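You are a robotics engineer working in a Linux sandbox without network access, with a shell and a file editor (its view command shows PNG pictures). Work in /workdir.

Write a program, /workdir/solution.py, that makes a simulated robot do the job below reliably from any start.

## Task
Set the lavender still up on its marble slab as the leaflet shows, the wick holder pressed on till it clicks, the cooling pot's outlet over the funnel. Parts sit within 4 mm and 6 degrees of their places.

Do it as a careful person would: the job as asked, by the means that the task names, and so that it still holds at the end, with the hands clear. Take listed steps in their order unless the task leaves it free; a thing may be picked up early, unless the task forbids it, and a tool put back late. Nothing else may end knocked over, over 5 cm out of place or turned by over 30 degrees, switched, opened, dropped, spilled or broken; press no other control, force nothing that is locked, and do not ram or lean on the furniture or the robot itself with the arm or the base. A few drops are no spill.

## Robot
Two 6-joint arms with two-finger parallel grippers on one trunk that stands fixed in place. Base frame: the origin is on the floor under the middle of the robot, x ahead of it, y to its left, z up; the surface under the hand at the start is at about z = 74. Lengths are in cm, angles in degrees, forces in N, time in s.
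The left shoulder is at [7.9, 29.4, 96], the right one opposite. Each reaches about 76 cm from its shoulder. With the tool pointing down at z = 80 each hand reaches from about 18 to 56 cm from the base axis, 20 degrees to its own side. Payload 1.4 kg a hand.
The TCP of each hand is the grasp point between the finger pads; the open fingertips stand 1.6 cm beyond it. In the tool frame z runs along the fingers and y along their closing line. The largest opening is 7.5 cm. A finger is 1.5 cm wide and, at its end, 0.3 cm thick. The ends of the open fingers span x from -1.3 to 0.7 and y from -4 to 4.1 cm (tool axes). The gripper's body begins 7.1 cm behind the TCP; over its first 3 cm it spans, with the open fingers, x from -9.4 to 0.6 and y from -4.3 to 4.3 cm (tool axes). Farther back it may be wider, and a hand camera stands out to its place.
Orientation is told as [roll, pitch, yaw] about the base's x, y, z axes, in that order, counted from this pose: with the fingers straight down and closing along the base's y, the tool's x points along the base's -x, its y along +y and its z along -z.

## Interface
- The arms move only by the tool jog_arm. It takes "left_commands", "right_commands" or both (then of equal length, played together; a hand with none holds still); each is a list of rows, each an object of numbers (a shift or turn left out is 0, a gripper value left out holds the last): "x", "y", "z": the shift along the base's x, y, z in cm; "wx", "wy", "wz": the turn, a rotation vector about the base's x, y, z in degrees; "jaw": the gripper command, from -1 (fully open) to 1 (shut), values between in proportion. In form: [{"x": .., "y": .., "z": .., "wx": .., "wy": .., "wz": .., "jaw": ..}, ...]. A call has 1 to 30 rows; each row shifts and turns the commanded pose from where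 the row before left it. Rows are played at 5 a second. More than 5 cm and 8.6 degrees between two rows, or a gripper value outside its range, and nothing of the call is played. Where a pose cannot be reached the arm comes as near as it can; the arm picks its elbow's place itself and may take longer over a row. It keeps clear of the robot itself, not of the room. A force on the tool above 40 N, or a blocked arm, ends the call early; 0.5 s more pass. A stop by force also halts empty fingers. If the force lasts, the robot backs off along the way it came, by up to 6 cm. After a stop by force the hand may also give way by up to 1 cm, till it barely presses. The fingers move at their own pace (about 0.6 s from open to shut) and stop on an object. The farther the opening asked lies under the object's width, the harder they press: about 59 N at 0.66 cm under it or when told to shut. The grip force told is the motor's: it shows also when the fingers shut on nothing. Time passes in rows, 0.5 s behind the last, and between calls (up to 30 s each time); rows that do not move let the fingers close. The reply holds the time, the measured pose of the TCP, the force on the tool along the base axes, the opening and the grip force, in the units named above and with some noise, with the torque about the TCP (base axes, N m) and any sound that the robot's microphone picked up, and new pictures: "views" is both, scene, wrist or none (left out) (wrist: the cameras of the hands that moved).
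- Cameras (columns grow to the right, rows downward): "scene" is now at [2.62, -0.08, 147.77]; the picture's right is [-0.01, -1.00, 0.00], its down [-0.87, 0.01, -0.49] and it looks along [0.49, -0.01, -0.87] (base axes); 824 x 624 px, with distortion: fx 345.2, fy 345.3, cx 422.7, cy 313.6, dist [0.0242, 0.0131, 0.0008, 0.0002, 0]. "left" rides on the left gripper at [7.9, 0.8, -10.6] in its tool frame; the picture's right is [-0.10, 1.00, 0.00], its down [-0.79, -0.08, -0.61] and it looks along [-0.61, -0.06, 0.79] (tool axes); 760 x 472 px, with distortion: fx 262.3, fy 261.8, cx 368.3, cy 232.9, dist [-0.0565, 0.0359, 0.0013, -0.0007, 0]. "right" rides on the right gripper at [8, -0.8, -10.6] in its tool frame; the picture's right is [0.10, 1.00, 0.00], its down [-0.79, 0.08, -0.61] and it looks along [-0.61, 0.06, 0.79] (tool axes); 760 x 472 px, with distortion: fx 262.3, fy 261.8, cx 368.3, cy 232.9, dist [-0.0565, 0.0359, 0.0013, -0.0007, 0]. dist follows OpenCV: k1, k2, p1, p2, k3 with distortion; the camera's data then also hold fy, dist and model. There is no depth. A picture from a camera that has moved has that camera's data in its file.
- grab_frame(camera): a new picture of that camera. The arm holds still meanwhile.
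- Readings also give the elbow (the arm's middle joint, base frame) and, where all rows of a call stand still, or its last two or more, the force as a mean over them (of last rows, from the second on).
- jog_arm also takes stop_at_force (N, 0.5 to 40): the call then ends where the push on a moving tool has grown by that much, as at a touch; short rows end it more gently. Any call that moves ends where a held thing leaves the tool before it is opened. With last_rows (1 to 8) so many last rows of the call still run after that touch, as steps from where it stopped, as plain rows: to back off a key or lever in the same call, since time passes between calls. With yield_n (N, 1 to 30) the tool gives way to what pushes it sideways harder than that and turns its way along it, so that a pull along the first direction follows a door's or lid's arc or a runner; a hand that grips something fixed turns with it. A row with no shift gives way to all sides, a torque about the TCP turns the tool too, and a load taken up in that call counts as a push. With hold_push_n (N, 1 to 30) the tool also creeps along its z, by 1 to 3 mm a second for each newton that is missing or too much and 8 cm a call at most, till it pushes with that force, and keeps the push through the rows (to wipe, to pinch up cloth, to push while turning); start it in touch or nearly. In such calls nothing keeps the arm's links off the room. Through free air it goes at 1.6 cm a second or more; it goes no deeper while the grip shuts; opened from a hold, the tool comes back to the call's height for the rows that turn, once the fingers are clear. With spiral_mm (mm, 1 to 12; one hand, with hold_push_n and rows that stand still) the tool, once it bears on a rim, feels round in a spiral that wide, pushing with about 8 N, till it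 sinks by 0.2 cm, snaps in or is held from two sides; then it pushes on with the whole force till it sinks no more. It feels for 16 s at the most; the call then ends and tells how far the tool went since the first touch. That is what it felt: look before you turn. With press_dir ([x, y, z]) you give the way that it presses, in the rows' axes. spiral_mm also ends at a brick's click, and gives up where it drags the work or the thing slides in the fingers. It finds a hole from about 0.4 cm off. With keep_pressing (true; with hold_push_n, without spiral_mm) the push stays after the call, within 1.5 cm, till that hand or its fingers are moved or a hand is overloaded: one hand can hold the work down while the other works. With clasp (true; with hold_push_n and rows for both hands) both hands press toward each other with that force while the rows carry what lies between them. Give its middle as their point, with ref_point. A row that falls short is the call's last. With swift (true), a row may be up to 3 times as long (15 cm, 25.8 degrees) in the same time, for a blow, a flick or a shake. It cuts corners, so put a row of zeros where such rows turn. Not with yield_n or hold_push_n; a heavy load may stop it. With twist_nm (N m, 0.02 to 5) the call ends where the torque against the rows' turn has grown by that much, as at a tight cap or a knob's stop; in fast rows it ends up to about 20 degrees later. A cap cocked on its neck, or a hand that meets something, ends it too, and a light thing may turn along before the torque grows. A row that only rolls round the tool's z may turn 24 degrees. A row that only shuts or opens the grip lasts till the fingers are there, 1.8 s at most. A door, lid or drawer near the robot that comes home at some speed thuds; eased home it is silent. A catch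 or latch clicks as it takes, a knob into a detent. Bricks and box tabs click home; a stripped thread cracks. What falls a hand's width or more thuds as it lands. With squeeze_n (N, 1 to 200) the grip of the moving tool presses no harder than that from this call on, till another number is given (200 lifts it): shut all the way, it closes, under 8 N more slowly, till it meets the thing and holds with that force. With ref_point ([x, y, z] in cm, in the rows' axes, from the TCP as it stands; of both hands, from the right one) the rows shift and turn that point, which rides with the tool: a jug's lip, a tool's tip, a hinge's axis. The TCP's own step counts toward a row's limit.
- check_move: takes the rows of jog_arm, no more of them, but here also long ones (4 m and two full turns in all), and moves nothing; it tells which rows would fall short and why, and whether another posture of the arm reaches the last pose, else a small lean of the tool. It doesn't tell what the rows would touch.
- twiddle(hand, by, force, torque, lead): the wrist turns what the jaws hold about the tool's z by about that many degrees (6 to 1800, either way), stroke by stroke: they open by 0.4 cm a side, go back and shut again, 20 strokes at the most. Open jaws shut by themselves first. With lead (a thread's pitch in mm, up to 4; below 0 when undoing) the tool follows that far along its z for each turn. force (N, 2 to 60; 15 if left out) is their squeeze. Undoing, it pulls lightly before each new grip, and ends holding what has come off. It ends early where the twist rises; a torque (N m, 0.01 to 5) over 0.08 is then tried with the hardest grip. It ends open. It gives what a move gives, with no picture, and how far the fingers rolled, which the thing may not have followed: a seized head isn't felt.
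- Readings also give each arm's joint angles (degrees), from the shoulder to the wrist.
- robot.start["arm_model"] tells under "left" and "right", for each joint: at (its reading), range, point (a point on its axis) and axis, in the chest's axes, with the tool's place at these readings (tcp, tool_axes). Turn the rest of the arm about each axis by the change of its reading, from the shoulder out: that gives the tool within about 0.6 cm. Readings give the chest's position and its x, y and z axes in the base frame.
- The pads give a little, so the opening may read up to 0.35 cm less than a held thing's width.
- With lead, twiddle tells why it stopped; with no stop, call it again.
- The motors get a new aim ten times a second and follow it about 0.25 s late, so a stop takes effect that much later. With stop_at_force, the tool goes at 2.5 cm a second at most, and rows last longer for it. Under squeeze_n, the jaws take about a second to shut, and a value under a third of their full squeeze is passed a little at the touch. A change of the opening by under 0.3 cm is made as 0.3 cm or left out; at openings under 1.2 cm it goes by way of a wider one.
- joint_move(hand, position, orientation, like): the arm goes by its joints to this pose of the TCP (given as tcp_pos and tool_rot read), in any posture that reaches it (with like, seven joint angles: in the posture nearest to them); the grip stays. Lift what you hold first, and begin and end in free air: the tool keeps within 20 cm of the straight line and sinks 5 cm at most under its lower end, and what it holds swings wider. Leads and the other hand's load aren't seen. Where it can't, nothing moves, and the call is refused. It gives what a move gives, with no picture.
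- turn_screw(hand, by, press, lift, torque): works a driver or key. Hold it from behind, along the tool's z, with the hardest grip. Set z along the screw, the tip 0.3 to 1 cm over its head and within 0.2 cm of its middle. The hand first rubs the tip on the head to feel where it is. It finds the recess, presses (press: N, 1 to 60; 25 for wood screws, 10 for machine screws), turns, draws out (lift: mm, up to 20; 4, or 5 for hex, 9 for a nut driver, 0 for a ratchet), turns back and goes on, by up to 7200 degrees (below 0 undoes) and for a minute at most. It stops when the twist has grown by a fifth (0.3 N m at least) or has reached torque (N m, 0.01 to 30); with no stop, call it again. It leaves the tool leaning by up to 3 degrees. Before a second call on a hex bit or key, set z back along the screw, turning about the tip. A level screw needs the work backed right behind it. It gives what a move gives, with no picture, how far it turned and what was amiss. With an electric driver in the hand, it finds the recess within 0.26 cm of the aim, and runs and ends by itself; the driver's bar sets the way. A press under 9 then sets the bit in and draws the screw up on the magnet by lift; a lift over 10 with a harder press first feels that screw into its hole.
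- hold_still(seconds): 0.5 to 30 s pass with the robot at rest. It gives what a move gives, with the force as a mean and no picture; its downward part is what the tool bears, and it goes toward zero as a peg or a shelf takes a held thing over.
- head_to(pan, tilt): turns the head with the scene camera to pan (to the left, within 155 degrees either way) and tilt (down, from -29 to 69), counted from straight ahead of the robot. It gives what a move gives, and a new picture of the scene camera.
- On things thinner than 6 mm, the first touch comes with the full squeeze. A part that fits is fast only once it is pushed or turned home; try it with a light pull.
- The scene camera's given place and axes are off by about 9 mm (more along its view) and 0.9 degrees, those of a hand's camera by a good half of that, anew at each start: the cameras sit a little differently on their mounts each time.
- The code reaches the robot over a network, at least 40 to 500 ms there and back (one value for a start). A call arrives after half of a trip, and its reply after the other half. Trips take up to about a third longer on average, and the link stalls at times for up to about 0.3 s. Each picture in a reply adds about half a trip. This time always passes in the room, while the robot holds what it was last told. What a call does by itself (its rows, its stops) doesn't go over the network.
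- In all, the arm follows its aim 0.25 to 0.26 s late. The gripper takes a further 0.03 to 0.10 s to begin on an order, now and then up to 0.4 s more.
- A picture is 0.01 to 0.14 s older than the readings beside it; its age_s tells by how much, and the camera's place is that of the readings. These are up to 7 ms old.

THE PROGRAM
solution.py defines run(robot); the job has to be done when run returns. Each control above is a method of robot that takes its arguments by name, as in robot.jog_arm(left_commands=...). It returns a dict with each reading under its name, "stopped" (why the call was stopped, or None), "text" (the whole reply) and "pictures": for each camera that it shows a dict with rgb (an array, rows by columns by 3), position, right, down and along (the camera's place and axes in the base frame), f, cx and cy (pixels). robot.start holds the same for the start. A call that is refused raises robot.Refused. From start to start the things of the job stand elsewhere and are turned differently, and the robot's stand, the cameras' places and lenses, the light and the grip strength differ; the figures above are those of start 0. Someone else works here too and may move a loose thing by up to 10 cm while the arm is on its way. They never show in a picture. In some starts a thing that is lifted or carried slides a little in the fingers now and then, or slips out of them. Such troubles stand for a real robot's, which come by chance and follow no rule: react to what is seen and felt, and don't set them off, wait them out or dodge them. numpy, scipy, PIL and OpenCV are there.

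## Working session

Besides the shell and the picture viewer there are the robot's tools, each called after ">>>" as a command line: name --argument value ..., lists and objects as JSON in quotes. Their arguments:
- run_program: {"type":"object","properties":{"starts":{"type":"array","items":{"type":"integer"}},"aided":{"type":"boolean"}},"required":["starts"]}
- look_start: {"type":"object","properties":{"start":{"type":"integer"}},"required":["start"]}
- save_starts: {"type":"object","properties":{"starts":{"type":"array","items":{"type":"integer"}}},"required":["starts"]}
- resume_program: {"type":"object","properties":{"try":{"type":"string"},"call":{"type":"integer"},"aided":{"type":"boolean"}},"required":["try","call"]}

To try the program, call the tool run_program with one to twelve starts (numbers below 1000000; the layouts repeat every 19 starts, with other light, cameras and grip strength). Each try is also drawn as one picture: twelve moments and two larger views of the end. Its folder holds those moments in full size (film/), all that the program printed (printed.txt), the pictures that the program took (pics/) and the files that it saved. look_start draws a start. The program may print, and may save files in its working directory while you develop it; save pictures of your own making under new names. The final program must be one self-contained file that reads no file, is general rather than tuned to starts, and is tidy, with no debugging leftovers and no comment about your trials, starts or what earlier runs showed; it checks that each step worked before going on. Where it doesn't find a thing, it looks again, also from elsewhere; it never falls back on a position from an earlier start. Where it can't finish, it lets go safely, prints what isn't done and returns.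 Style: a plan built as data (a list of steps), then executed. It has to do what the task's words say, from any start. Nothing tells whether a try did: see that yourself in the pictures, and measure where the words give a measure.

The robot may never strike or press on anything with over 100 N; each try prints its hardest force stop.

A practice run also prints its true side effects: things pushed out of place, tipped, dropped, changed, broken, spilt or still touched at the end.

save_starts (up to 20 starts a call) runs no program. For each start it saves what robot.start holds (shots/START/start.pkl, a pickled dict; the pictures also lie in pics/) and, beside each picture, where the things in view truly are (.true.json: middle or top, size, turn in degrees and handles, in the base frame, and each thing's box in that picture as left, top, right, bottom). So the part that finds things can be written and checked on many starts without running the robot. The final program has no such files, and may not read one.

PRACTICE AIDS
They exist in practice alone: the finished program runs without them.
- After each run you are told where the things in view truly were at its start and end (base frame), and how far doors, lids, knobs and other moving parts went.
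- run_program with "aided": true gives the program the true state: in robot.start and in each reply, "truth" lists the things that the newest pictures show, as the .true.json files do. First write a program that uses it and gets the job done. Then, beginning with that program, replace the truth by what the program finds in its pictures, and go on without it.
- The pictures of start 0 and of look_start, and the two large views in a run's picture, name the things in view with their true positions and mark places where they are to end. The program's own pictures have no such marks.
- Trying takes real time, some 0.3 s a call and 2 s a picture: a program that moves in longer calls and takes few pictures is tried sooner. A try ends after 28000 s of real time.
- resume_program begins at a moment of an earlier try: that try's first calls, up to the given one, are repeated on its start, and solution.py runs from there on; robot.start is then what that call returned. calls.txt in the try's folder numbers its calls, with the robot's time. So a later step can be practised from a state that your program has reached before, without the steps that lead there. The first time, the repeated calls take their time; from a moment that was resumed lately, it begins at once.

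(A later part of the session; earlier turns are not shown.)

```bash
cd /workdir/dev; cat src/60_control.py src/70_plan.py src/72_grips.py
```

```text
# -------------------------------------------------------------------------------- arm control

# Degrees by which each joint trails its command, and how that grows with the N m that it bears.
FRICTION_LAG = np.array([0.365, 0.4, 0.6, 1.05, 1.01, 0.79])
LAG_PER_MOMENT = np.array([0, 0.135, 0.079, 0.13, 0, 0])
SAG_PER_MOMENT = np.array([0, -0.029, -0.04, -0.025, 0, 0])
STICTION = np.array([0.12, 0.06, 0.18, 0.1, 0.09, 0.06])
# The share of its last shortfall by which a joint falls short again when it goes on the same way.
PERSISTENCE = np.array([0.3, 0.55, 0.2, 0, 0, 0.2])
STIFFNESS = np.radians([80, 80, 80, 10, 10, 10])
JITTER = np.array([0.125, 0.096, 0.165, 0.112, 0.177, 0.104])
COMMAND_NOISE = spreads(0.07, 0.13)
ROW_KEYS = ("x", "y", "z", "wx", "wy", "wz")


class Arm:
    """Drives one arm to joint readings, leading each joint by the lag of its friction and its load."""

    def __init__(self, robot, scene, hand):
        self.robot, self.scene, self.hand, self.linkage = robot, scene, hand, LINKAGES[hand]
        self.sense, self.short, self.lag, self.clicked = np.zeros(6), np.zeros(6), FRICTION_LAG, False
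        self.read(robot.start)
        self.command = self.joints
        self.bear(0)

    @property
    def tool(self):
        return self.scene.frame(self.hand)

    def bear(self, load, point=PAD, doubt=0.0):
        """Sets the weight in N that hangs on a point of the tool; below 0, the tool presses down.

        While there is doubt about it, it is learned from how far the moves fall short.
        """
        self.load, self.load_point, self.load_variance = load, point, doubt ** 2

    def give(self, joints):
        """The degrees by which each joint has to be led for each newton of load."""
        point = apply(self.linkage.tool(joints), self.load_point)[0]
        return np.degrees(self.linkage.jacobian(joints, point)[2]) / 100 / STIFFNESS

    def read(self, reply):
        axes = Rotation.from_euler("xyz", reply[self.hand + "_tool_rot"], degrees=True).as_matrix()
        self.joints = self.linkage.solve(pose(reply[self.hand + "_tcp_pos"], axes @ POINTING_DOWN))
        self.reply, self.opening = reply, reply[self.hand + "_gripper_width"]
        self.clicked |= any(sound in str(reply.get("heard")) for sound in ("snap", "click"))
        self.scene.moved(self.hand, self.joints, self.sense)
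        self.scene.openings[self.hand] = self.opening

    def jog(self, rows, **options):
        self.read(self.robot.jog_arm(**{self.hand + "_commands": rows}, **options))
        if self.reply["stopped"]:
            self.command = self.joints
            raise Trouble(self.reply["stopped"])
        if "out of reach" in self.reply["text"]:
            reply = self.reply
            self.catch_up()
            self.reply = reply

    def catch_up(self):
        """Gives the last command anew: a row that falls short changes it, and so does a stop of either arm."""
        tool = self.linkage.tool(self.command)
        turn = Rotation.from_matrix(tool[:3, :3] @ POINTING_DOWN).as_euler("xyz", degrees=True)
        with suppress(self.robot.Refused):
            self.read(self.robot.joint_move(hand=self.hand, position=tool[:3, 3].tolist(), orientation=turn.tolist(),
                                            like=np.insert(self.command, 2, 0).tolist()))

    def look(self):
        self.jog([{"z": 0.0}], views="wrist")

    def set_opening(self, opening, **options):
        self.jog([{"jaw": jaw_for(opening)}], **options)

    def lead(self, posture, moving=True):
        """The command that brings the joints to a posture."""
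        moments, bent = self.linkage.weight_moments(posture), self.load * self.give(posture)
        lag = self.lag + LAG_PER_MOMENT * abs(moments - bent * STIFFNESS)
        lead = SAG_PER_MOMENT * moments + bent + self.sense * lag * np.where(moving, 1, 0.25)
        return np.clip(posture + lead, JOINT_LOW, JOINT_HIGH)

    def play(self, commands, opening=None, look=False):
        """Plays one row for each command, comes to rest and, if asked, takes a picture."""
        tools, rows = self.linkage.tool(np.array([self.command, *commands])), []
        for start, end in zip(tools, tools[1:]):
            motion = motion_between(start, end) * np.repeat([1, np.degrees(1)], 3)
            count = int(max(norm(motion[:3]) / 4.9, norm(motion[3:]) / 8.4)) + 1
            rows += [dict(zip(ROW_KEYS, map(float, motion / count))) for _ in range(count)]
        rows += [{"z": 0.0}] * (1 + look)
        if opening is not None:
            rows[0]["jaw"] = jaw_for(opening)
        self.command = commands[-1]
        for begin in range(0, len(rows), 30):
            self.jog(rows[begin:begin + 30], **({"views": "wrist"} if look and begin + 30 >= len(rows) else {}))

    def push(self, posture, forces, point):
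        """Presses straight down with a point of the tool, one force a row, on what it rests on in that posture."""
        commands = []
        for force in forces:
            self.bear(-force, point)
            commands.append(self.lead(posture))
        self.play(commands)

    def follow(self, postures, **options):
        """Goes through postures, one a row, and learns the load from how far the joints fall short."""
        moving = abs(postures - self.joints).max(0) > 0.04
        commands, last = [], self.joints
        for posture in postures:
            self.sense = np.clip(self.sense + (posture - last) / 0.05, -1, 1)
            commands.append(self.lead(posture, moving))
            last = posture
        self.play(commands, **options)
        self.short, give = np.clip((last - self.joints) * self.sense * moving, -0.25, 0.6), self.give(last)
        gain = self.load_variance * give * moving * (abs(self.sense) == 1) / (2 * JITTER) ** 2
        self.load += gain @ (last - self.joints) / (1 + gain @ give)
        self.load_variance /= 1 + gain @ give

    def travel(self, waypoints, speed, **options):
        """Goes through postures in free air, easing into and out of each, and learns the joints' lag."""
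        postures = []
        for start, end in zip(waypoints, waypoints[1:]):
            tools = self.linkage.tool(np.linspace(start, end, 9))
            turn = Rotation.from_matrix(tools[1:, :3, :3] @ tools[:-1, :3, :3].swapaxes(1, 2)).magnitude()
            steps = np.maximum(norm(np.diff(tools[:, :3, 3], axis=0)) / 4.4, np.degrees(turn) / 7.6)
            along = np.r_[0, np.cumsum(np.maximum(steps, abs(end - start).max() / 80) + 1e-9)] / speed
            strides = np.r_[0.5, np.ones(max(int(np.ceil(along[-1] - 1.4)), 0)), 0.65, 0.25]
            shares = np.interp(np.cumsum(strides) / strides.sum() * along[-1], along, np.linspace(0, 1, 9))
            postures += list(start + shares[:, None] * (end - start))
        self.follow(np.array(postures), **options)
        self.lag = self.lag + 0.12 * (abs(end - start) > 2) * np.clip((end - self.joints) * self.sense, -0.5, 0.5)

    def posture(self, tool):
        joints = self.scene.posture(self.hand, tool)
        if joint_room(joints) < 0:
            raise Trouble(f"out of the {self.hand} arm's reach")
        return joints

    def glide(self, *tools, stride=1.3, **options):
        """Moves the tool along straight lines through poses, `stride` cm a row at most."""
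        postures, start = [], self.linkage.tool(self.joints)
        for tool in tools:
            motion = motion_between(start, self.linkage.tool(self.posture(tool)))
            count = int(max(norm(motion[:3]) / stride, np.degrees(norm(motion[3:])) / 5)) + 1
            postures += [self.linkage.solve(nudged(start, motion * (k + 1) / count)) for k in range(count)]
            start = nudged(start, motion)
        postures.insert(-1, 0.7 * postures[-1] + 0.3 * ([self.joints] + postures)[-2])
        self.follow(np.array(postures), **options)

    def trim(self, tool, point, weights, tolerance, tries=4):
        """Brings a point that rides with the tool to its goal, moving as few joints as will do.

        Each joint that moves adds its own jitter. Returns the weighted error that is left.
        """
        for attempt in range(tries + 1):
            now = self.tool @ pose(point)
            error = motion_between(now, tool @ pose(point)) * weights
            if norm(error) < tolerance or attempt == tries:
                break
            used = np.array(list(product((0, 1), repeat=6)))
            slopes = self.linkage.jacobian(self.joints, now[:3, 3]) * weights[:, None] * used[:, None]
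            steps = np.linalg.pinv(slopes) @ error * used
            inverse = np.linalg.inv(self.linkage.jacobian(self.joints, self.tool[:3, 3]))
            noise = np.diag(JITTER ** 2) + inverse @ COMMAND_NOISE @ inverse.T
            risk = norm(error - np.einsum("nab,nb->na", slopes, steps)) ** 2 + np.einsum("nab,bc,nac->n", slopes, noise, slopes)
            risk += (0.012 * norm(steps) ** 2) ** 2
            if risk.argmin() == 0:
                break
            step = steps[risk.argmin()]
            step -= self.scene.errors[self.hand][BACKLASH] * (np.sign(step) - self.sense) * (step != 0)
            step += np.sign(step) * (STICTION + PERSISTENCE * self.short * (step * self.sense > 0))
            self.follow(self.joints + np.array([[0.6], [1]]) * step)
        return norm(error)


def jaw_for(opening):
    return float(np.clip(1 - 2 * opening / WIDEST, -1, 1))


# ----------------------------------------------------------------------------------- planning

FAR = 4.0
TRAVEL_GAP = 2.6
PACE = np.array([0.2, 0.2, 0.16, 0.13, 0.13, 0.13])
TRUNK = Part("black", [Block("black", (-12, -42, 70), (13, 42, 91)), Block("black", (-6, -7, 91), (7, 7, 155))])
PARKED = {hand: LINKAGES[hand].solve(pose((25, 48 * side, 100), aim(40.0 * side, 0.0))) for hand, side in SIDES.items()}
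OTHER = {"left": "right", "right": "left"}


class Room:
    """What one arm has to keep clear of, with the opening and the load that it has."""

    def __init__(self, scene, hand, things, opening, load=np.zeros((0, 3)), other_posture=None):
        self.linkage, self.things, self.opening, self.load = LINKAGES[hand], things, opening, load
        self.bias = scene.bias(hand, scene.postures[hand][0])
        other = LINKAGES[OTHER[hand]]
        centres, radii = other.spheres(PARKED[OTHER[hand]] if other_posture is None else other_posture, WIDEST)
        self.other_arm = [(centre, radius + 2) for centre, radius in zip(centres, radii) if radius > 3]

    def gaps(self, joints):
        """The spheres' centres at these readings, and how far each is from touching anything."""
        centres, radii = self.linkage.spheres(joints + self.bias, self.opening, self.load)
        points, size = centres.reshape(-1, 3), np.tile(radii, len(joints))
        gap = np.minimum(points[:, 2] - TABLE - size, FAR)
        for part, frame in self.things:
            near = norm(points - apply(frame, part.middle)) < part.radius + size + FAR
            if near.any():
                gap[near] = np.minimum(gap[near], part.distance(local(frame, points[near])) - size[near])
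        for centre, radius in self.other_arm:
            gap = np.minimum(gap, norm(points - centre) - radius - size)
        gap = gap.reshape(centres.shape[:2])
        count = len(radii) - self.linkage.limb_count
        hand = centres[:, :count]
        own = [TRUNK.distance(hand.reshape(-1, 3)).reshape(-1, count)]
        own += [norm(hand - centres[:, k, None]) - radii[k] + 1 for k in range(count, count + 8)]
        gap[:, :count] = np.minimum(gap[:, :count], np.min(own, axis=0) - radii[:count])
        return centres, gap

    def awkwardness(self, tools, lifts, care=1.0):
        """How ill the arm is placed at tool poses and above them; infinite where it can't be there."""
        joints = self.linkage.solve(raised(tools[..., None, :, :], np.array(lifts))) - self.bias
        spare, bend = joint_room(joints).min(-1), joints[..., 2].min(-1) - JOINT_LOW[2]
        cost = np.where(spare > 2.5 * care, 3 * np.exp(-abs(spare) / 9) + 4 * np.exp(-abs(bend) / 14), np.inf)
        within = np.isfinite(cost)
        if within.any():
            gaps = self.gaps(joints[within].reshape(-1, 6))[1].reshape(within.sum(), len(lifts), -1).min(1)
            fingers, rest = np.split(gaps, [2 * len(self.linkage.finger)], axis=1)
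            rest = rest.min(1)
            blocked = (fingers.min(1) < 0.08 * care) | (rest < 0.4 * care)
            cramped = 0.1 * np.exp(-abs(fingers) / 0.4).sum(1) + 5 * np.exp(-abs(rest) / 1.1) + 5 * np.exp(-abs(rest) / 0.3)
            cost[within] += np.where(blocked, np.inf, cramped)
        return cost

    def route(self, start, goal, random):
        """Waypoints from one posture to another by a lazily checked road map, and a safe speed."""
        ends = np.array([start, goal])
        end_centres, end_gaps = self.gaps(ends)

        def clear(postures):
            centres, gap = self.gaps(postures)
            away = norm(centres[:, None] - end_centres)
            return (gap >= np.minimum((end_gaps - 0.25 + 0.1 * margin * away).min(1), margin)).all(1)

        def passable(a, b):
            return clear(np.linspace(a, b, int(abs(b - a) @ PACE * 2) + 3)[1:-1]).all()

        margin = TRAVEL_GAP
        if passable(start, goal):
            return ends, 1.0
        lifts = self.linkage.solve(raised(self.linkage.tool(ends)[:, None], np.array([3, 6, 10, 15, 21, 28])))
        for count, spread, margin in ((50, 0.6, TRAVEL_GAP), (160, 1.0, 1.9), (300, 1.5, 1.2)):
            strays = start + random.uniform(-0.1, 1.1, (count, 1)) * (goal - start)
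            strays += spread * random.normal((0, -12, -5, 8, 0, 0), (14, 18, 20, 22, 14, 20), (count, 6))
            nodes = np.vstack([lifts.reshape(-1, 6), strays])
            nodes = nodes[joint_room(nodes) > 2]
            nodes = np.vstack([ends, nodes[clear(nodes)]])
            cost, checked = norm((nodes[:, None] - nodes) * PACE) + 1.0, set()
            cost[0, 1] = cost[1, 0] = np.inf
            for _ in range(120):
                length, before = dijkstra(cost, indices=0, return_predecessors=True)
                if np.isinf(length[1]):
                    break
                path = [1]
                while path[0] != 0:
                    path.insert(0, before[path[0]])
                for a, b in zip(path, path[1:]):
                    if (a, b) not in checked and not passable(nodes[a], nodes[b]):
                        cost[a, b] = cost[b, a] = np.inf
                        break
                    checked.add((a, b))
                else:
                    return nodes[path], margin / TRAVEL_GAP
        raise Trouble("no free way for the arm")


EASY = 3.2


@dataclass
class Transfer:
    """One way to take a part to a seat: the hand, its grip, and the tool's pose in the part's frame."""
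    cost: float
    step: Step
    hand: str = ""
    grip: Grip = None
    tool: np.ndarray = None

    @property
    def rise(self):
        """How far the hand goes straight up from the part to be clear of it."""
        return max(KIT[self.step.part].height - self.grip.tips + 2.2, 4.5)

    @property
    def lifts(self):
        """The heights above the seat at which the arm has to have room."""
        return 0, 1.5, max(self.step.approach, self.rise)


def seat(scene, step):
    """The pose that a part has when it sits in its seat."""
    if not step.onto:
        return standing(step.seat, step.turn)
    at = apply(scene.frame(step.onto), np.array(step.seat))[0]
    if step.also:
        span = (apply(scene.frame(step.also), KIT[step.also].height * UP)[0] - at) * LEVEL
        return standing(at + (span - unit(span) * KIT[step.part].feet[1, 0]) / 2, heading(span))
    base = scene.frame("pipe rest" if step.onto == "pipe rest" else "slab")
    return standing(at, heading(base[:3, 0]) + step.turn)


@cache
def strangeness(part, hand, grip):
    """A cost for each tool pose of a grip: for its lean, and if its camera would miss the part's tip."""
    cost = ((180 - lean(grip.tools)) / 50) ** 2 + 2.0 * grip.meagre
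    for index in np.ndindex(cost.shape) if part.tip else ():
        eye, tip = grip.tools[index] @ MOUNTS[hand], np.array([part.tip], float)
        right, down, along = local(eye, tip)[0]
        in_view = abs(right) < 1.2 * along and -0.78 * along < down < 0.33 * along
        cost[index] += 1.5 * (not in_view or part.shapes[0].hides(tip, eye[:3, 3])[0])
    return cost


def best_transfer(scene, step, start):
    """The least awkward way to take a part from a pose to its seat in one go."""
    part, goal, others = KIT[step.part], seat(scene, step), scene.placed(step.part)
    turns, ways = range(0, len(AZIMUTHS), max(part.period // 5, 1)), []
    for hand, grip in product(SIDES, part.grips):
        way = Transfer(np.inf, step, hand, grip)
        taking = Room(scene, hand, others + [(part, start)], grip.opening)
        cost = taking.awkwardness(start @ grip.tools, (0, 1.5, way.rise), care=0.3)
        if np.isfinite(cost).any():
            giving = Room(scene, hand, others + [(part, goal)], grip.opening).awkwardness(goal @ grip.tools, way.lifts)
            cost += np.min([np.roll(giving, k, axis=1) for k in turns], axis=0) + strangeness(part, hand, grip)
        ways.append(replace(way, cost=cost.min(), tool=grip.tools.reshape(-1, 4, 4)[cost.argmin()]))
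    return min(ways, key=lambda way: way.cost)


def stopovers(scene, name, random):
    """Places where a part can be put down to be gripped anew."""
    if name == "pipe":
        stops = [replace(PIPE_AT_REST, turn=turn) for turn in PIPE_TURNS]
    else:
        stops = [Step(name, "", (x, y, TABLE), 0.3, turn=turn)
                 for x, y, turn in random.uniform((33, -35, 0), (58, 35, 360), (200, 3))]
    for stop in stops:
        skin = apply(seat(scene, stop), KIT[name].skin)
        if all(other.distance(local(frame, skin)).min() > 2.5 for other, frame in scene.placed(name, stop.onto)):
            yield stop


def next_transfer(scene, step, random):
    """Straight to the seat where that is easy, else to the best stopover on the way."""
    start = scene.frame(step.part)
    best = best_transfer(scene, step, start)
    lowest = best.cost
    for stop in islice(stopovers(scene, step.part, random), 10):
        if lowest < EASY:
            break
        leg = best_transfer(scene, stop, start)
        if leg.cost + 0.7 < lowest:
            cost = max(leg.cost, best_transfer(scene, step, seat(scene, stop)).cost) + 0.7
            if cost < lowest:
                best, lowest = leg, cost
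    if np.isinf(lowest):
        raise Trouble(f"no arm can take the {step.part} to its place")
    return best


class Landing:
    """The way of a held part down into a seat, at the yaw that suits the arm best as the part now hangs."""

    def __init__(self, arm, transfer):
        self.arm, self.scene, self.transfer, self.step = arm, arm.scene, transfer, transfer.step
        self.name, self.part = self.step.part, KIT[self.step.part]
        turns = standing((0, 0, 0), np.arange(0, 360.0, self.part.period or 5))
        tools = seat(self.scene, self.step) @ turns @ np.linalg.inv(self.scene.frames[self.name])
        room = Room(self.scene, arm.hand, self.scene.placed(self.name), transfer.grip.opening)
        costs = room.awkwardness(tools, transfer.lifts, care=0.3)
        self.cost, self.turn, self.aside = costs.min(), turns[costs.argmin()], np.zeros(3)

    @property
    def goal(self):
        goal = seat(self.scene, self.step) @ self.turn
        if self.step.plumb:
            off = (apply(self.scene.frame("slab"), np.array(self.step.plumb))[0] - goal[:3, 3]) * LEVEL
            goal = pose(unit(off) * min(norm(off), 0.1)) @ goal
        return pose(self.aside) @ goal

    @property
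    def height(self):
        """How far the part's highest foot is above its seat."""
        return (apply(self.scene.frame(self.name), self.part.feet) - apply(self.goal, self.part.feet))[:, 2].max()

    @property
    def foot(self):
        """The middle of the part's feet in the tool frame."""
        return apply(self.scene.frames[self.name], self.part.feet).mean(0)

    def tool(self, lift):
        return raised(self.goal, lift) @ np.linalg.inv(self.scene.frames[self.name])

    def trim(self, tool, upright, tolerance, tries):
        weights = np.r_[1, 1, upright, np.array([3, 3, 3 if self.part.period else 0.5]) + np.ptp(self.part.feet[:, 0]) / 3]
        self.arm.trim(tool, self.foot, weights, tolerance, tries)

    def poise(self, aside):
        """Holds the part just over the rim, so that the shoulder alone, the steadiest joint, takes it in.

        It aims a little short, because the soft wrist lets a part that meets something slide outward.
        """
        arm = self.arm
        slopes = arm.linkage.jacobian(arm.joints, apply(arm.tool, self.foot)[0])[:3]
        yielding = slopes @ (slopes[2] / STIFFNESS)
        self.aside = aside - 0.06 * unit(yielding) * LEVEL
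        entering = arm.posture(self.tool(self.step.depth - 0.2))
        entering[1] += 0.5 / slopes[2, 1]
        self.trim(self.scene.tool(arm.hand, entering), 0.45, 0.11, 4)

    def sink(self):
        """Lowers the part, past the rim in short steps that can't force it, till it is home or stuck."""
        stuck = 0
        for _ in range(12):
            height = self.height
            if height < 0.2 or stuck == 2 or (stuck and self.step.snug and height < self.step.entered):
                break
            if height < max(self.step.depth - 0.55, 0.62):
                self.arm.glide(self.tool(max(height - 2.2, 0)), stride=0.5)
            else:
                self.trim(self.tool(height - 0.5 - 0.2 * stuck * (not self.step.snug)), 1, 0, 1)
            stuck = stuck + 1 if self.height > height - (0.25 if self.step.snug else 0.12) else 0
```

```bash
cd /workdir/dev; cat src/80_job.py
```

```text
# ------------------------------------------------------------------------------------ the job

# Tool poses from which the left hand surveys its side of the table: x, y, z, azimuth, pitch.
VANTAGES = [(38, 26, 101, -20, 10), (49, 40, 97, 35, 30), (43, 6, 99, -55, 35), (33, 22, 95, 25, -10)]
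# The spaces that the arms keep out of as long as the slab or the leaflet has not been seen.
UNSEEN = {"slab": Part("table", [Block("table", (26, -60, TABLE), (90, 60, TABLE + 13))]),
          "leaflet": Part("table", [Block("table", (60, -45, TABLE), (90, 45, TABLE + 30))])}
# How far from the middle of its seat a part is lowered, try after try.
SEEKING = 0.22 * np.array([(0, 0, 0), (0, 0, 0), (-1, 0, 0), (1, 0, 0), (0, 1, 0), (0, -1, 0)])
SHOVED = spreads((1.0, 1.0, 0), (0, 0, 3))
SETTLED = spreads(0.3, (5, 5, 2))
UPSET = spreads((0.7, 0.7, 0.25), (5, 5, 0))
# The forces of one press after another, and how each swells and ebbs from row to row.
PRESSES = (19, 25, 31, 37)
SWELL = np.r_[np.linspace(0.1, 1, 10), 1, 1, np.linspace(0.8, 0, 5)]
PATIENCE = 8


class Job:
    """Works through the plan with both arms, one at a time."""

    def __init__(self, robot):
        self.robot, self.scene, self.random = robot, Scene(), np.random.default_rng(0)
        self.arms = {hand: Arm(robot, self.scene, hand) for hand in SIDES}
        self.done, self.doubtful, self.fallen, self.transfer = [], set(), {}, None

    # Moving about.

    def held(self, arm):
        return next((name for name in self.scene.things if self.scene.carriers[name] == arm.hand), None)

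    def room(self, arm, opening):
        held = self.held(arm)
        load = apply(self.scene.frames[held], KIT[held].skin) if held else np.zeros((0, 3))
        things = self.scene.placed(held) + [(UNSEEN[name], np.eye(4)) for name in self.scene.missing if name in UNSEEN]
        return Room(self.scene, arm.hand, things, opening, load, self.arms[OTHER[arm.hand]].joints)

    def go(self, arm, posture, opening=None, look=False):
        """Takes an arm, with what it holds, to a posture along a free route."""
        if not self.held(arm):
            arm.catch_up()
        route = self.room(arm, max(arm.opening, opening or 0)).route(arm.joints, posture, self.random)
        arm.travel(*route, opening=opening, look=look)

    def park(self, arm):
        if abs(arm.joints - PARKED[arm.hand]).max() > 4:
            self.go(arm, PARKED[arm.hand])

    # Looking.

    def is_gone(self, name, found):
        """Whether a thing that ought to be in plain view is not there."""
        return found.outline.share > 0.6 and found.quality < 0.15 and self.scene.presence(name, found) < 0.2

    def lose(self, name, touched=False):
        """Forgets where a part is. One that was touched may have fallen, and then been taken for standing or lying."""
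        if name in self.fallen:
            self.fallen[name] = -0.5 if lean(self.scene.frame(name)) > 20 else 0.25
        elif touched:
            self.fallen[name] = -0.15
        for each in ("pipe", "pipe rest") if name in ("pipe", "pipe rest") else (name,):
            if each == name or not (self.scene.carriers[each] or each in self.built):
                self.scene.lose(each)

    @property
    def built(self):
        return {name for step in self.done for name in (step.part, step.onto)}

    def study(self, arm, name, mishap=None):
        """Learns from the picture that came with the arm's last move; returns the named part's fit."""
        camera = arm.hand + " camera"
        fits = self.scene.see(self.scene.view(camera, arm.reply["pictures"][arm.hand]), camera, name, mishap)
        for other in fits.keys() - self.built - {name, self.held(arm)}:
            if self.is_gone(other, fits[other]):
                self.lose(other)
        return fits.get(name)

    def sight(self, arm, name, mishap=None, touched=False):
        """Studies the last picture, which has to show the named part unless that is hidden."""
        found = self.study(arm, name, mishap)
        if found and found.quality < 0.2:
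            self.lose(name, touched)
            raise Trouble(f"the {name} is not where it should be")

    def watch(self, arm, tilt=2.5):
        """Studies the last picture for how the held part lies in the fingers."""
        name, step = self.held(arm), self.transfer.step
        if not self.grips(arm):
            raise Trouble(f"the {name} has slipped out")
        twists = bool(KIT[name].period)
        self.scene.doubt(name, self.scene.slip(name, 0.1, 0.035, 0.5, 0.3, 2 * twists))
        self.study(arm, name, self.scene.slip(name, 0.5, (0.2, 0.1, 0.2), 9, tilt, 9 * twists))
        if step.onto in self.scene.missing:
            raise Trouble(f"the {step.onto} has been moved")

    def search(self, camera, picture):
        """Looks all over a picture for the missing parts."""
        scene, view = self.scene, self.scene.view(camera, picture)
        if scene.missing:
            known = {name: scene.frame(name) for name in scene.things}
            for name, frame in survey(view, scene.missing, known, self.fallen).items():
                scene.add(name, frame)
        return scene.see(view, camera)

    def search_from_head(self):
        for arm in self.arms.values():
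            self.park(arm)
        picture = self.robot.head_to(pan=0, tilt=57)["pictures"]["scene"]
        if "head" not in self.scene.frames:
            self.scene.put("head", View(picture).eye, spreads((0.7, 0.7, 0.9), 0.7))
        return self.search("head", picture)

    def tour(self, arm):
        """Takes a hand to each of its free vantages, and yields the pictures that it takes there."""
        side = SIDES[arm.hand]
        self.park(self.arms[OTHER[arm.hand]])
        for x, y, z, azimuth, pitch in VANTAGES:
            with suppress(Trouble):
                posture = arm.posture(pose((x, y * side, z), aim(float(azimuth * side), float(pitch))))
                if self.room(arm, WIDEST).gaps(posture[None])[1].min() > TRAVEL_GAP:
                    self.go(arm, posture, WIDEST, look=True)
                    yield arm.reply["pictures"][arm.hand]

    def find(self, needed):
        """Looks for the missing parts with the head, and then for the needed ones with the hands."""
        def lacking():
            return needed & {*self.scene.missing, *(name for name, plain in self.scene.unsure.items() if plain < 0.12)}

        if set(self.scene.missing) - {"leaflet"}:
            self.search_from_head()
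        self.fallen = dict.fromkeys(needed.intersection(self.scene.missing), -0.15) | self.fallen
        for arm in self.arms.values():
            pictures = self.tour(arm)
            while lacking() and (picture := next(pictures, None)):
                self.search(arm.hand + " camera", picture)
        for name in needed.intersection(self.scene.missing):
            raise Trouble(f"the {name} is nowhere to be seen")

    def get_to_know(self):
        """Finds the parts, and the errors of each arm from how the table looks to its camera."""
        for arm in self.arms.values():
            self.scene.see_fingers(arm.hand, self.robot.start["pictures"][arm.hand])
        self.search_from_head()
        for arm in self.arms.values():
            for picture in self.tour(arm):
                self.scene.see_fingers(arm.hand, picture)
                self.search(arm.hand + " camera", picture)

    # Taking and giving.

    def grips(self, arm):
        return arm.opening > self.transfer.grip.width / 2.5

    def pick(self, arm):
        """Lines the open hand up with the part by sight, grips it and lifts it."""
        transfer, scene = self.transfer, self.scene
        name, grip = transfer.step.part, transfer.grip
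        part, planned = KIT[name], scene.frame(name)

        def tool(lift):
            return raised(scene.frame(name) @ transfer.tool, lift)

        self.park(self.arms[OTHER[arm.hand]])
        self.go(arm, arm.posture(tool(transfer.rise)), grip.opening, look=True)
        scene.doubt(name, SHOVED)
        self.sight(arm, name)
        cramped = np.isinf(self.room(arm, grip.opening).awkwardness(tool(0)[None], (0, 1.5, transfer.rise), care=0.1))
        if cramped.any() or norm(apply(scene.frame(name), part.skin) - apply(planned, part.skin)).max() > 1.2:
            raise Trouble(f"the {name} stands elsewhere than it seemed")
        arm.glide(tool(transfer.rise - 1), tool(0.7), look=True)
        self.sight(arm, name, SHOVED)
        arm.glide(tool(0), stride=0.5)
        arm.trim(tool(0), PAD, np.array([1, 1.2, 0.8, 3, 3, 3]), 0.17, tries=3)
        arm.set_opening(0, squeeze_n=grip.squeeze)
        if not (self.grips(arm) and -0.5 < arm.opening - grip.width < 0.35):
            self.lose(name, touched=True)
            raise Trouble(f"the fingers did not close on the {name} as they should")
        scene.gripped(name, arm.hand, grip)
        self.fallen.pop(name, None)
        self.doubtful.discard(name)
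        arm.bear(part.weight, apply(scene.frames[name], part.middle)[0], doubt=0.25)
        arm.glide(raised(arm.tool, 1.2), raised(arm.tool, transfer.rise), look=True)
        self.watch(arm, tilt=6)

    def carry(self, arm):
        """Takes the held part to above its seat; if it has shifted in the fingers on the way, plans anew."""
        step = self.transfer.step
        for _ in range(3):
            landing = Landing(arm, self.transfer)
            if np.isinf(landing.cost):
                raise Trouble(f"the {step.part} hangs so that it can't be put in its place")
            planned = landing.tool(0)
            self.go(arm, arm.posture(landing.tool(step.approach)), look=True)
            self.watch(arm)
            if norm(motion_between(planned, landing.tool(0)) * (1, 1, 1, 15, 15, 15)) < 1.3:
                break
        return landing

    def lower(self, arm, landing, aside):
        """Lines the held part up just above its seat and lowers it; tells whether it went in."""
        step = landing.step
        arm.glide(landing.tool(step.approach - 0.7), landing.tool(step.depth + 0.6), look=True)
        arm.bear(arm.load, arm.load_point)
        self.watch(arm)
        landing.poise(aside)
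        landing.sink()
        arm.look()
        self.watch(arm)
        return self.press(arm, landing) if step.clicks else landing.height < step.entered

    def press(self, arm, landing):
        """Presses the held part down and eases off again, harder each time, till it clicks."""
        resting, home, load = arm.joints, raised(arm.tool, -landing.height), arm.load
        for force in PRESSES:
            with suppress(Trouble):
                if not arm.clicked:
                    arm.push(resting, 3 + (force - 3) * SWELL, landing.foot)
        arm.bear(load)
        arm.follow(np.array([arm.posture(home) if arm.clicked else resting] * 2))
        return arm.clicked

    def place(self, arm):
        """Puts the held part into its seat, lets it go and looks at it.

        Where it doesn't go in, what it is to stand on may sit askew; then that step is done over.
        """
        landing = self.carry(arm)
        onto = landing.step.onto
        below = next((step for step in self.done if step.part == onto), None)
        for aside in SEEKING:
            if self.lower(arm, landing, aside):
                self.release(arm)
                return self.sight(arm, landing.name, SETTLED, touched=True)
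            arm.glide(raised(arm.tool, landing.step.approach - 0.7 - landing.height), look=True)
            found = self.study(arm, onto, UPSET) if below else None
            if found and self.is_gone(onto, found):
                self.lose(onto, touched=True)
            if below and not self.is_done(below):
                break
        if below:
            self.done.remove(below)
            self.doubtful.add(onto)
        raise Trouble(f"the {landing.name} does not go into its seat")

    def release(self, arm):
        """Lets the held part rest in its seat, opens and draws the hand up."""
        step = self.transfer.step
        self.scene.seated(step, seat(self.scene, step))
        if arm.load > 0.5:
            arm.push(arm.joints, np.linspace(-arm.load, 0, 4)[1:], arm.load_point)
        arm.bear(0)
        arm.set_opening(self.transfer.grip.opening)
        arm.glide(raised(arm.tool, self.transfer.rise), look=True)

    # Mishaps.

    def withdraw(self, arm):
        """Opens an empty hand, or one that can't help letting go, and lifts it as far as it easily goes."""
        if self.held(arm):
            self.lose(self.held(arm), touched=True)
        arm.bear(0)
        arm.set_opening(max(arm.opening, self.transfer.grip.opening))
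        lifts = [raised(arm.tool, lift) for lift in (11, 8, 5, 3, 1.5)]
        for tool in islice((tool for tool in lifts if joint_room(self.scene.posture(arm.hand, tool)) > 2), 1):
            arm.glide(tool)

    def set_down(self, arm):
        """Puts the held part on a free place, from where it can be gripped anew."""
        stops = islice(stopovers(self.scene, self.held(arm), self.random), 30)
        landings = [Landing(arm, replace(self.transfer, step=stop)) for stop in stops]
        if not landings:
            raise Trouble(f"there is no room for the {self.held(arm)}")
        self.transfer = min(landings, key=lambda landing: landing.cost).transfer
        arm.glide(raised(arm.tool, 1.5))
        self.place(arm)

    def recover(self):
        """Leaves the working hand empty and in free air."""
        arm = self.arms[self.transfer.hand]
        if not (self.held(arm) and self.grips(arm)):
            self.withdraw(arm)
        elif self.transfer.step.clicks and arm.clicked:
            self.release(arm)
        else:
            self.set_down(arm)
        self.transfer = None

    def leave(self):
        """Puts down what is still held, if need be just where it is, and takes the hands away."""
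        with suppress(Trouble):
            if self.transfer:
                self.recover()
        for arm in self.arms.values():
            with suppress(Trouble):
                if self.held(arm):
                    gap = apply(self.scene.frame(self.held(arm)), KIT[self.held(arm)].skin)[:, 2].min() - TABLE
                    with suppress(Trouble):
                        arm.jog([{"z": -gap / 20}] * 20, stop_at_force=15)
                    arm.catch_up()
                    self.withdraw(arm)
                self.park(arm)

    # The plan.

    def is_done(self, step):
        """Whether a part has clicked home or, for the others, sits upright in the middle of its seat."""
        if step.clicks:
            return any(arm.clicked for arm in self.arms.values())
        if {step.part, step.onto} - set(self.scene.things) or self.scene.carriers[step.part] or step.part in self.doubtful:
            return False
        frame, goal, part = self.scene.frame(step.part), seat(self.scene, step), KIT[step.part]
        turn = wrapped(heading(frame[:3, 0]) - heading(goal[:3, 0]), part.period or 1)
        off = apply(frame, part.feet) - apply(goal, part.feet)
        return norm(off[:, :2]).max() < 0.38 and abs(off[:, 2]).max() < 0.35 and max(lean(frame), abs(turn)) < 4.5

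    def attempt(self, step):
        """Takes the part of a step to its seat or a stopover, from wherever it is by now."""
        if self.transfer:
            self.recover()
        if not self.is_done(step):
            self.find({step.part, step.onto})
            self.transfer = next_transfer(self.scene, step, self.random)
            self.pick(self.arms[self.transfer.hand])
            self.place(self.arms[self.transfer.hand])
            self.transfer = None
        if self.is_done(step):
            self.done.append(step)
            for arm in self.arms.values():
                arm.clicked = False

    def carry_out(self, plan):
        """Does the steps in their order, and goes on to the next only when one is seen to be done."""
        attempts = Counter()
        while len(self.done) < len(plan):
            step = next(step for step in plan if step not in self.done)
            attempts[step] += 1
            if attempts[step] > PATIENCE:
                raise Trouble(f"the {step.part} does not get to its place")
            try:
                self.attempt(step)
            except Trouble as trouble:
                print(f"Trouble with the {step.part}: {trouble}.")

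    def inspect(self):
        """Takes a last look at the whole still, and strikes off the steps whose parts are gone."""
        fits = self.search_from_head()
        self.done = [step for step in self.done if not (step.part in fits and self.is_gone(step.part, fits[step.part]))]


def run(robot):
    job = Job(robot)
    try:
        job.get_to_know()
        job.carry_out(PLAN)
        job.inspect()
    except (Trouble, robot.Refused, np.linalg.LinAlgError) as trouble:
        print(f"Stopped: {trouble}.")
        job.leave()
    undone = [f"{step.part} onto {step.onto}" for step in PLAN if step not in job.done]
    print("Not done: " + ", ".join(undone) + "." if undone else "The still is set up.")
```

```bash
cd /workdir/dev; export OMP_NUM_THREADS=1 OPENBLAS_NUM_THREADS=1; cat logger.py; cat t43.py; ls ../runs | tail -30; python t43.py $(ls ../runs | grep -E '^02[0-9]') 2>&1 | tail -40
```

```text
"""dev wrapper: runs still.run and logs"""
import sys,os,time,pickle,copy,traceback,cv2,numpy as np
import still as S
from lay import NAMES
CAP=520
def run(robot):
    t0=time.time(); f=open('log.pkl','wb'); st={'truth':{}, 'n':0,'step':'','pic':None}
    def put(*e): pickle.dump(e,f); f.flush()
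    def truth(r):
        T={NAMES[t['name']]:t for t in r.get('truth',None) or [] if t['name'] in NAMES}; st['truth']=T; return T
    class Spy:
        Refused=robot.Refused; start=robot.start
        def __getattr__(s,name):
            def call(**k):
                if st['n']>CAP: raise RuntimeError('call cap')
                r=getattr(robot,name)(**k); st['n']+=1; st['time']=r.get('time')
                put('call',st['n'],st['step'],name,k,{a:b for a,b in r.items() if a not in('pictures','truth')},truth(r) if r.get('pictures') else None,time.time()-t0,sys._getframe(1).f_code.co_name,stack()); return r
            return call
    def stack(): return '/'.join(x.name for x in traceback.extract_stack() if x.filename.endswith('still.py') and x.name not in('run','jog','follow','play'))
    view,see,nt=S.Scene.view,S.Scene.see,S.next_transfer
    def view2(s,camera,picture): st['pic']=picture; return view(s,camera,picture)
    def see2(s,v,camera,main=None,mishap=None):
        before=pickle.dumps(s); fits=see(s,v,camera,main,mishap); doubts={main:mishap} if main else None; p=dict(st['pic']); p['rgb']=cv2.imencode('.png',p['rgb'])[1]
        put('see',st['n'],st['step'],camera,p,before,doubts,{n:(x.quality,x.surprise,x.outline.share) for n,x in fits.items()},{n:s.frame(n) for n in list(s.frames)+list(S.SIDES)},st['truth'],stack()); return fits
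    def nt2(scene,step,*a,**k):
        st['step']=step.part; t=nt(scene,step,*a,**k); put('plan',st['n'],step.part,t); return t
    S.Scene.view,S.Scene.see,S.next_transfer=view2,see2,nt2
    fo=S.Arm.follow
    def fo2(a,postures,**k):
        q0,l0,lag=a.joints,a.load,a.lag; fo(a,postures,**k); put('follow',st['n'],st['step'],dict(h=a.hand,q0=q0,goal=postures[-1],q=a.joints,cmd=a.command,sense=a.sense,load0=l0,load=a.load,give=a.give(a.joints),lag=lag,stack=stack()))
    S.Arm.follow=fo2
    def pr(*a): put('print',st['n'],st['step'],' '.join(map(str,a))); print(f'[{st["n"]}]',*a)
    S.print=pr
    try: S.run(Spy())
    except Exception: print(traceback.format_exc())
    print('calls',st['n'],'sim',st.get('time'),'real',round(time.time()-t0))
from lg import *
for run in sys.argv[1:]:
    E=load(run); picks=0; out=[]
    for i,e in enumerate(E):
        if e[0]=='call' and len(e)>9:
            if 'squeeze_n' in e[4]: picks+=1; t0=e[5]['time']; h='left' if 'left_commands' in e[4] else 'right'; p0=np.array(e[5][h+'_tcp_pos'])
            if 'left the tool' in (e[5]['stopped'] or ''):
                T=next((x[9][e[2]] for x in E[i:] if x[0]=='see' and e[2] in x[9]),{}); out.append(f"{e[2]} pick#{picks} {e[9].split('attempt/')[-1]} dt {e[5]['time']-t0:.1f} moved {np.array(e[5][h+'_tcp_pos'])-p0} -> tilt {T.get('tilt')}")
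    print(run,picks,*out)
016_start18
017_start12
017_start2
018_start12
018_start2
018_start7
019_start10
019_start2
019_start3
019_start5
020_start1
020_start2
020_start3
020_start5
021_start2
022_start2
023_start2
024_start5
025_start3
026_start1
027_start40
027_start42
027_start44
027_start48
028_start44
029_start44
029_start45
029_start46
029_start47
029_start49
020_start1 6
020_start2 12
020_start3 3
020_start5 14
Traceback (most recent call last):
  File "/workdir/dev/t43.py", line 3, in <module>
    E=load(run); picks=0; out=[]
  File "/workdir/dev/lg.py", line 4, in load
    f=open(glob.glob(f'/workdir/runs/{run}/log.pkl')[0],'rb'); E=[]
           ~~~~~~~~~~~~~~~~~~~~~~~~~~~~~~~~~~~~~~~~~^^^
IndexError: list index out of range
```

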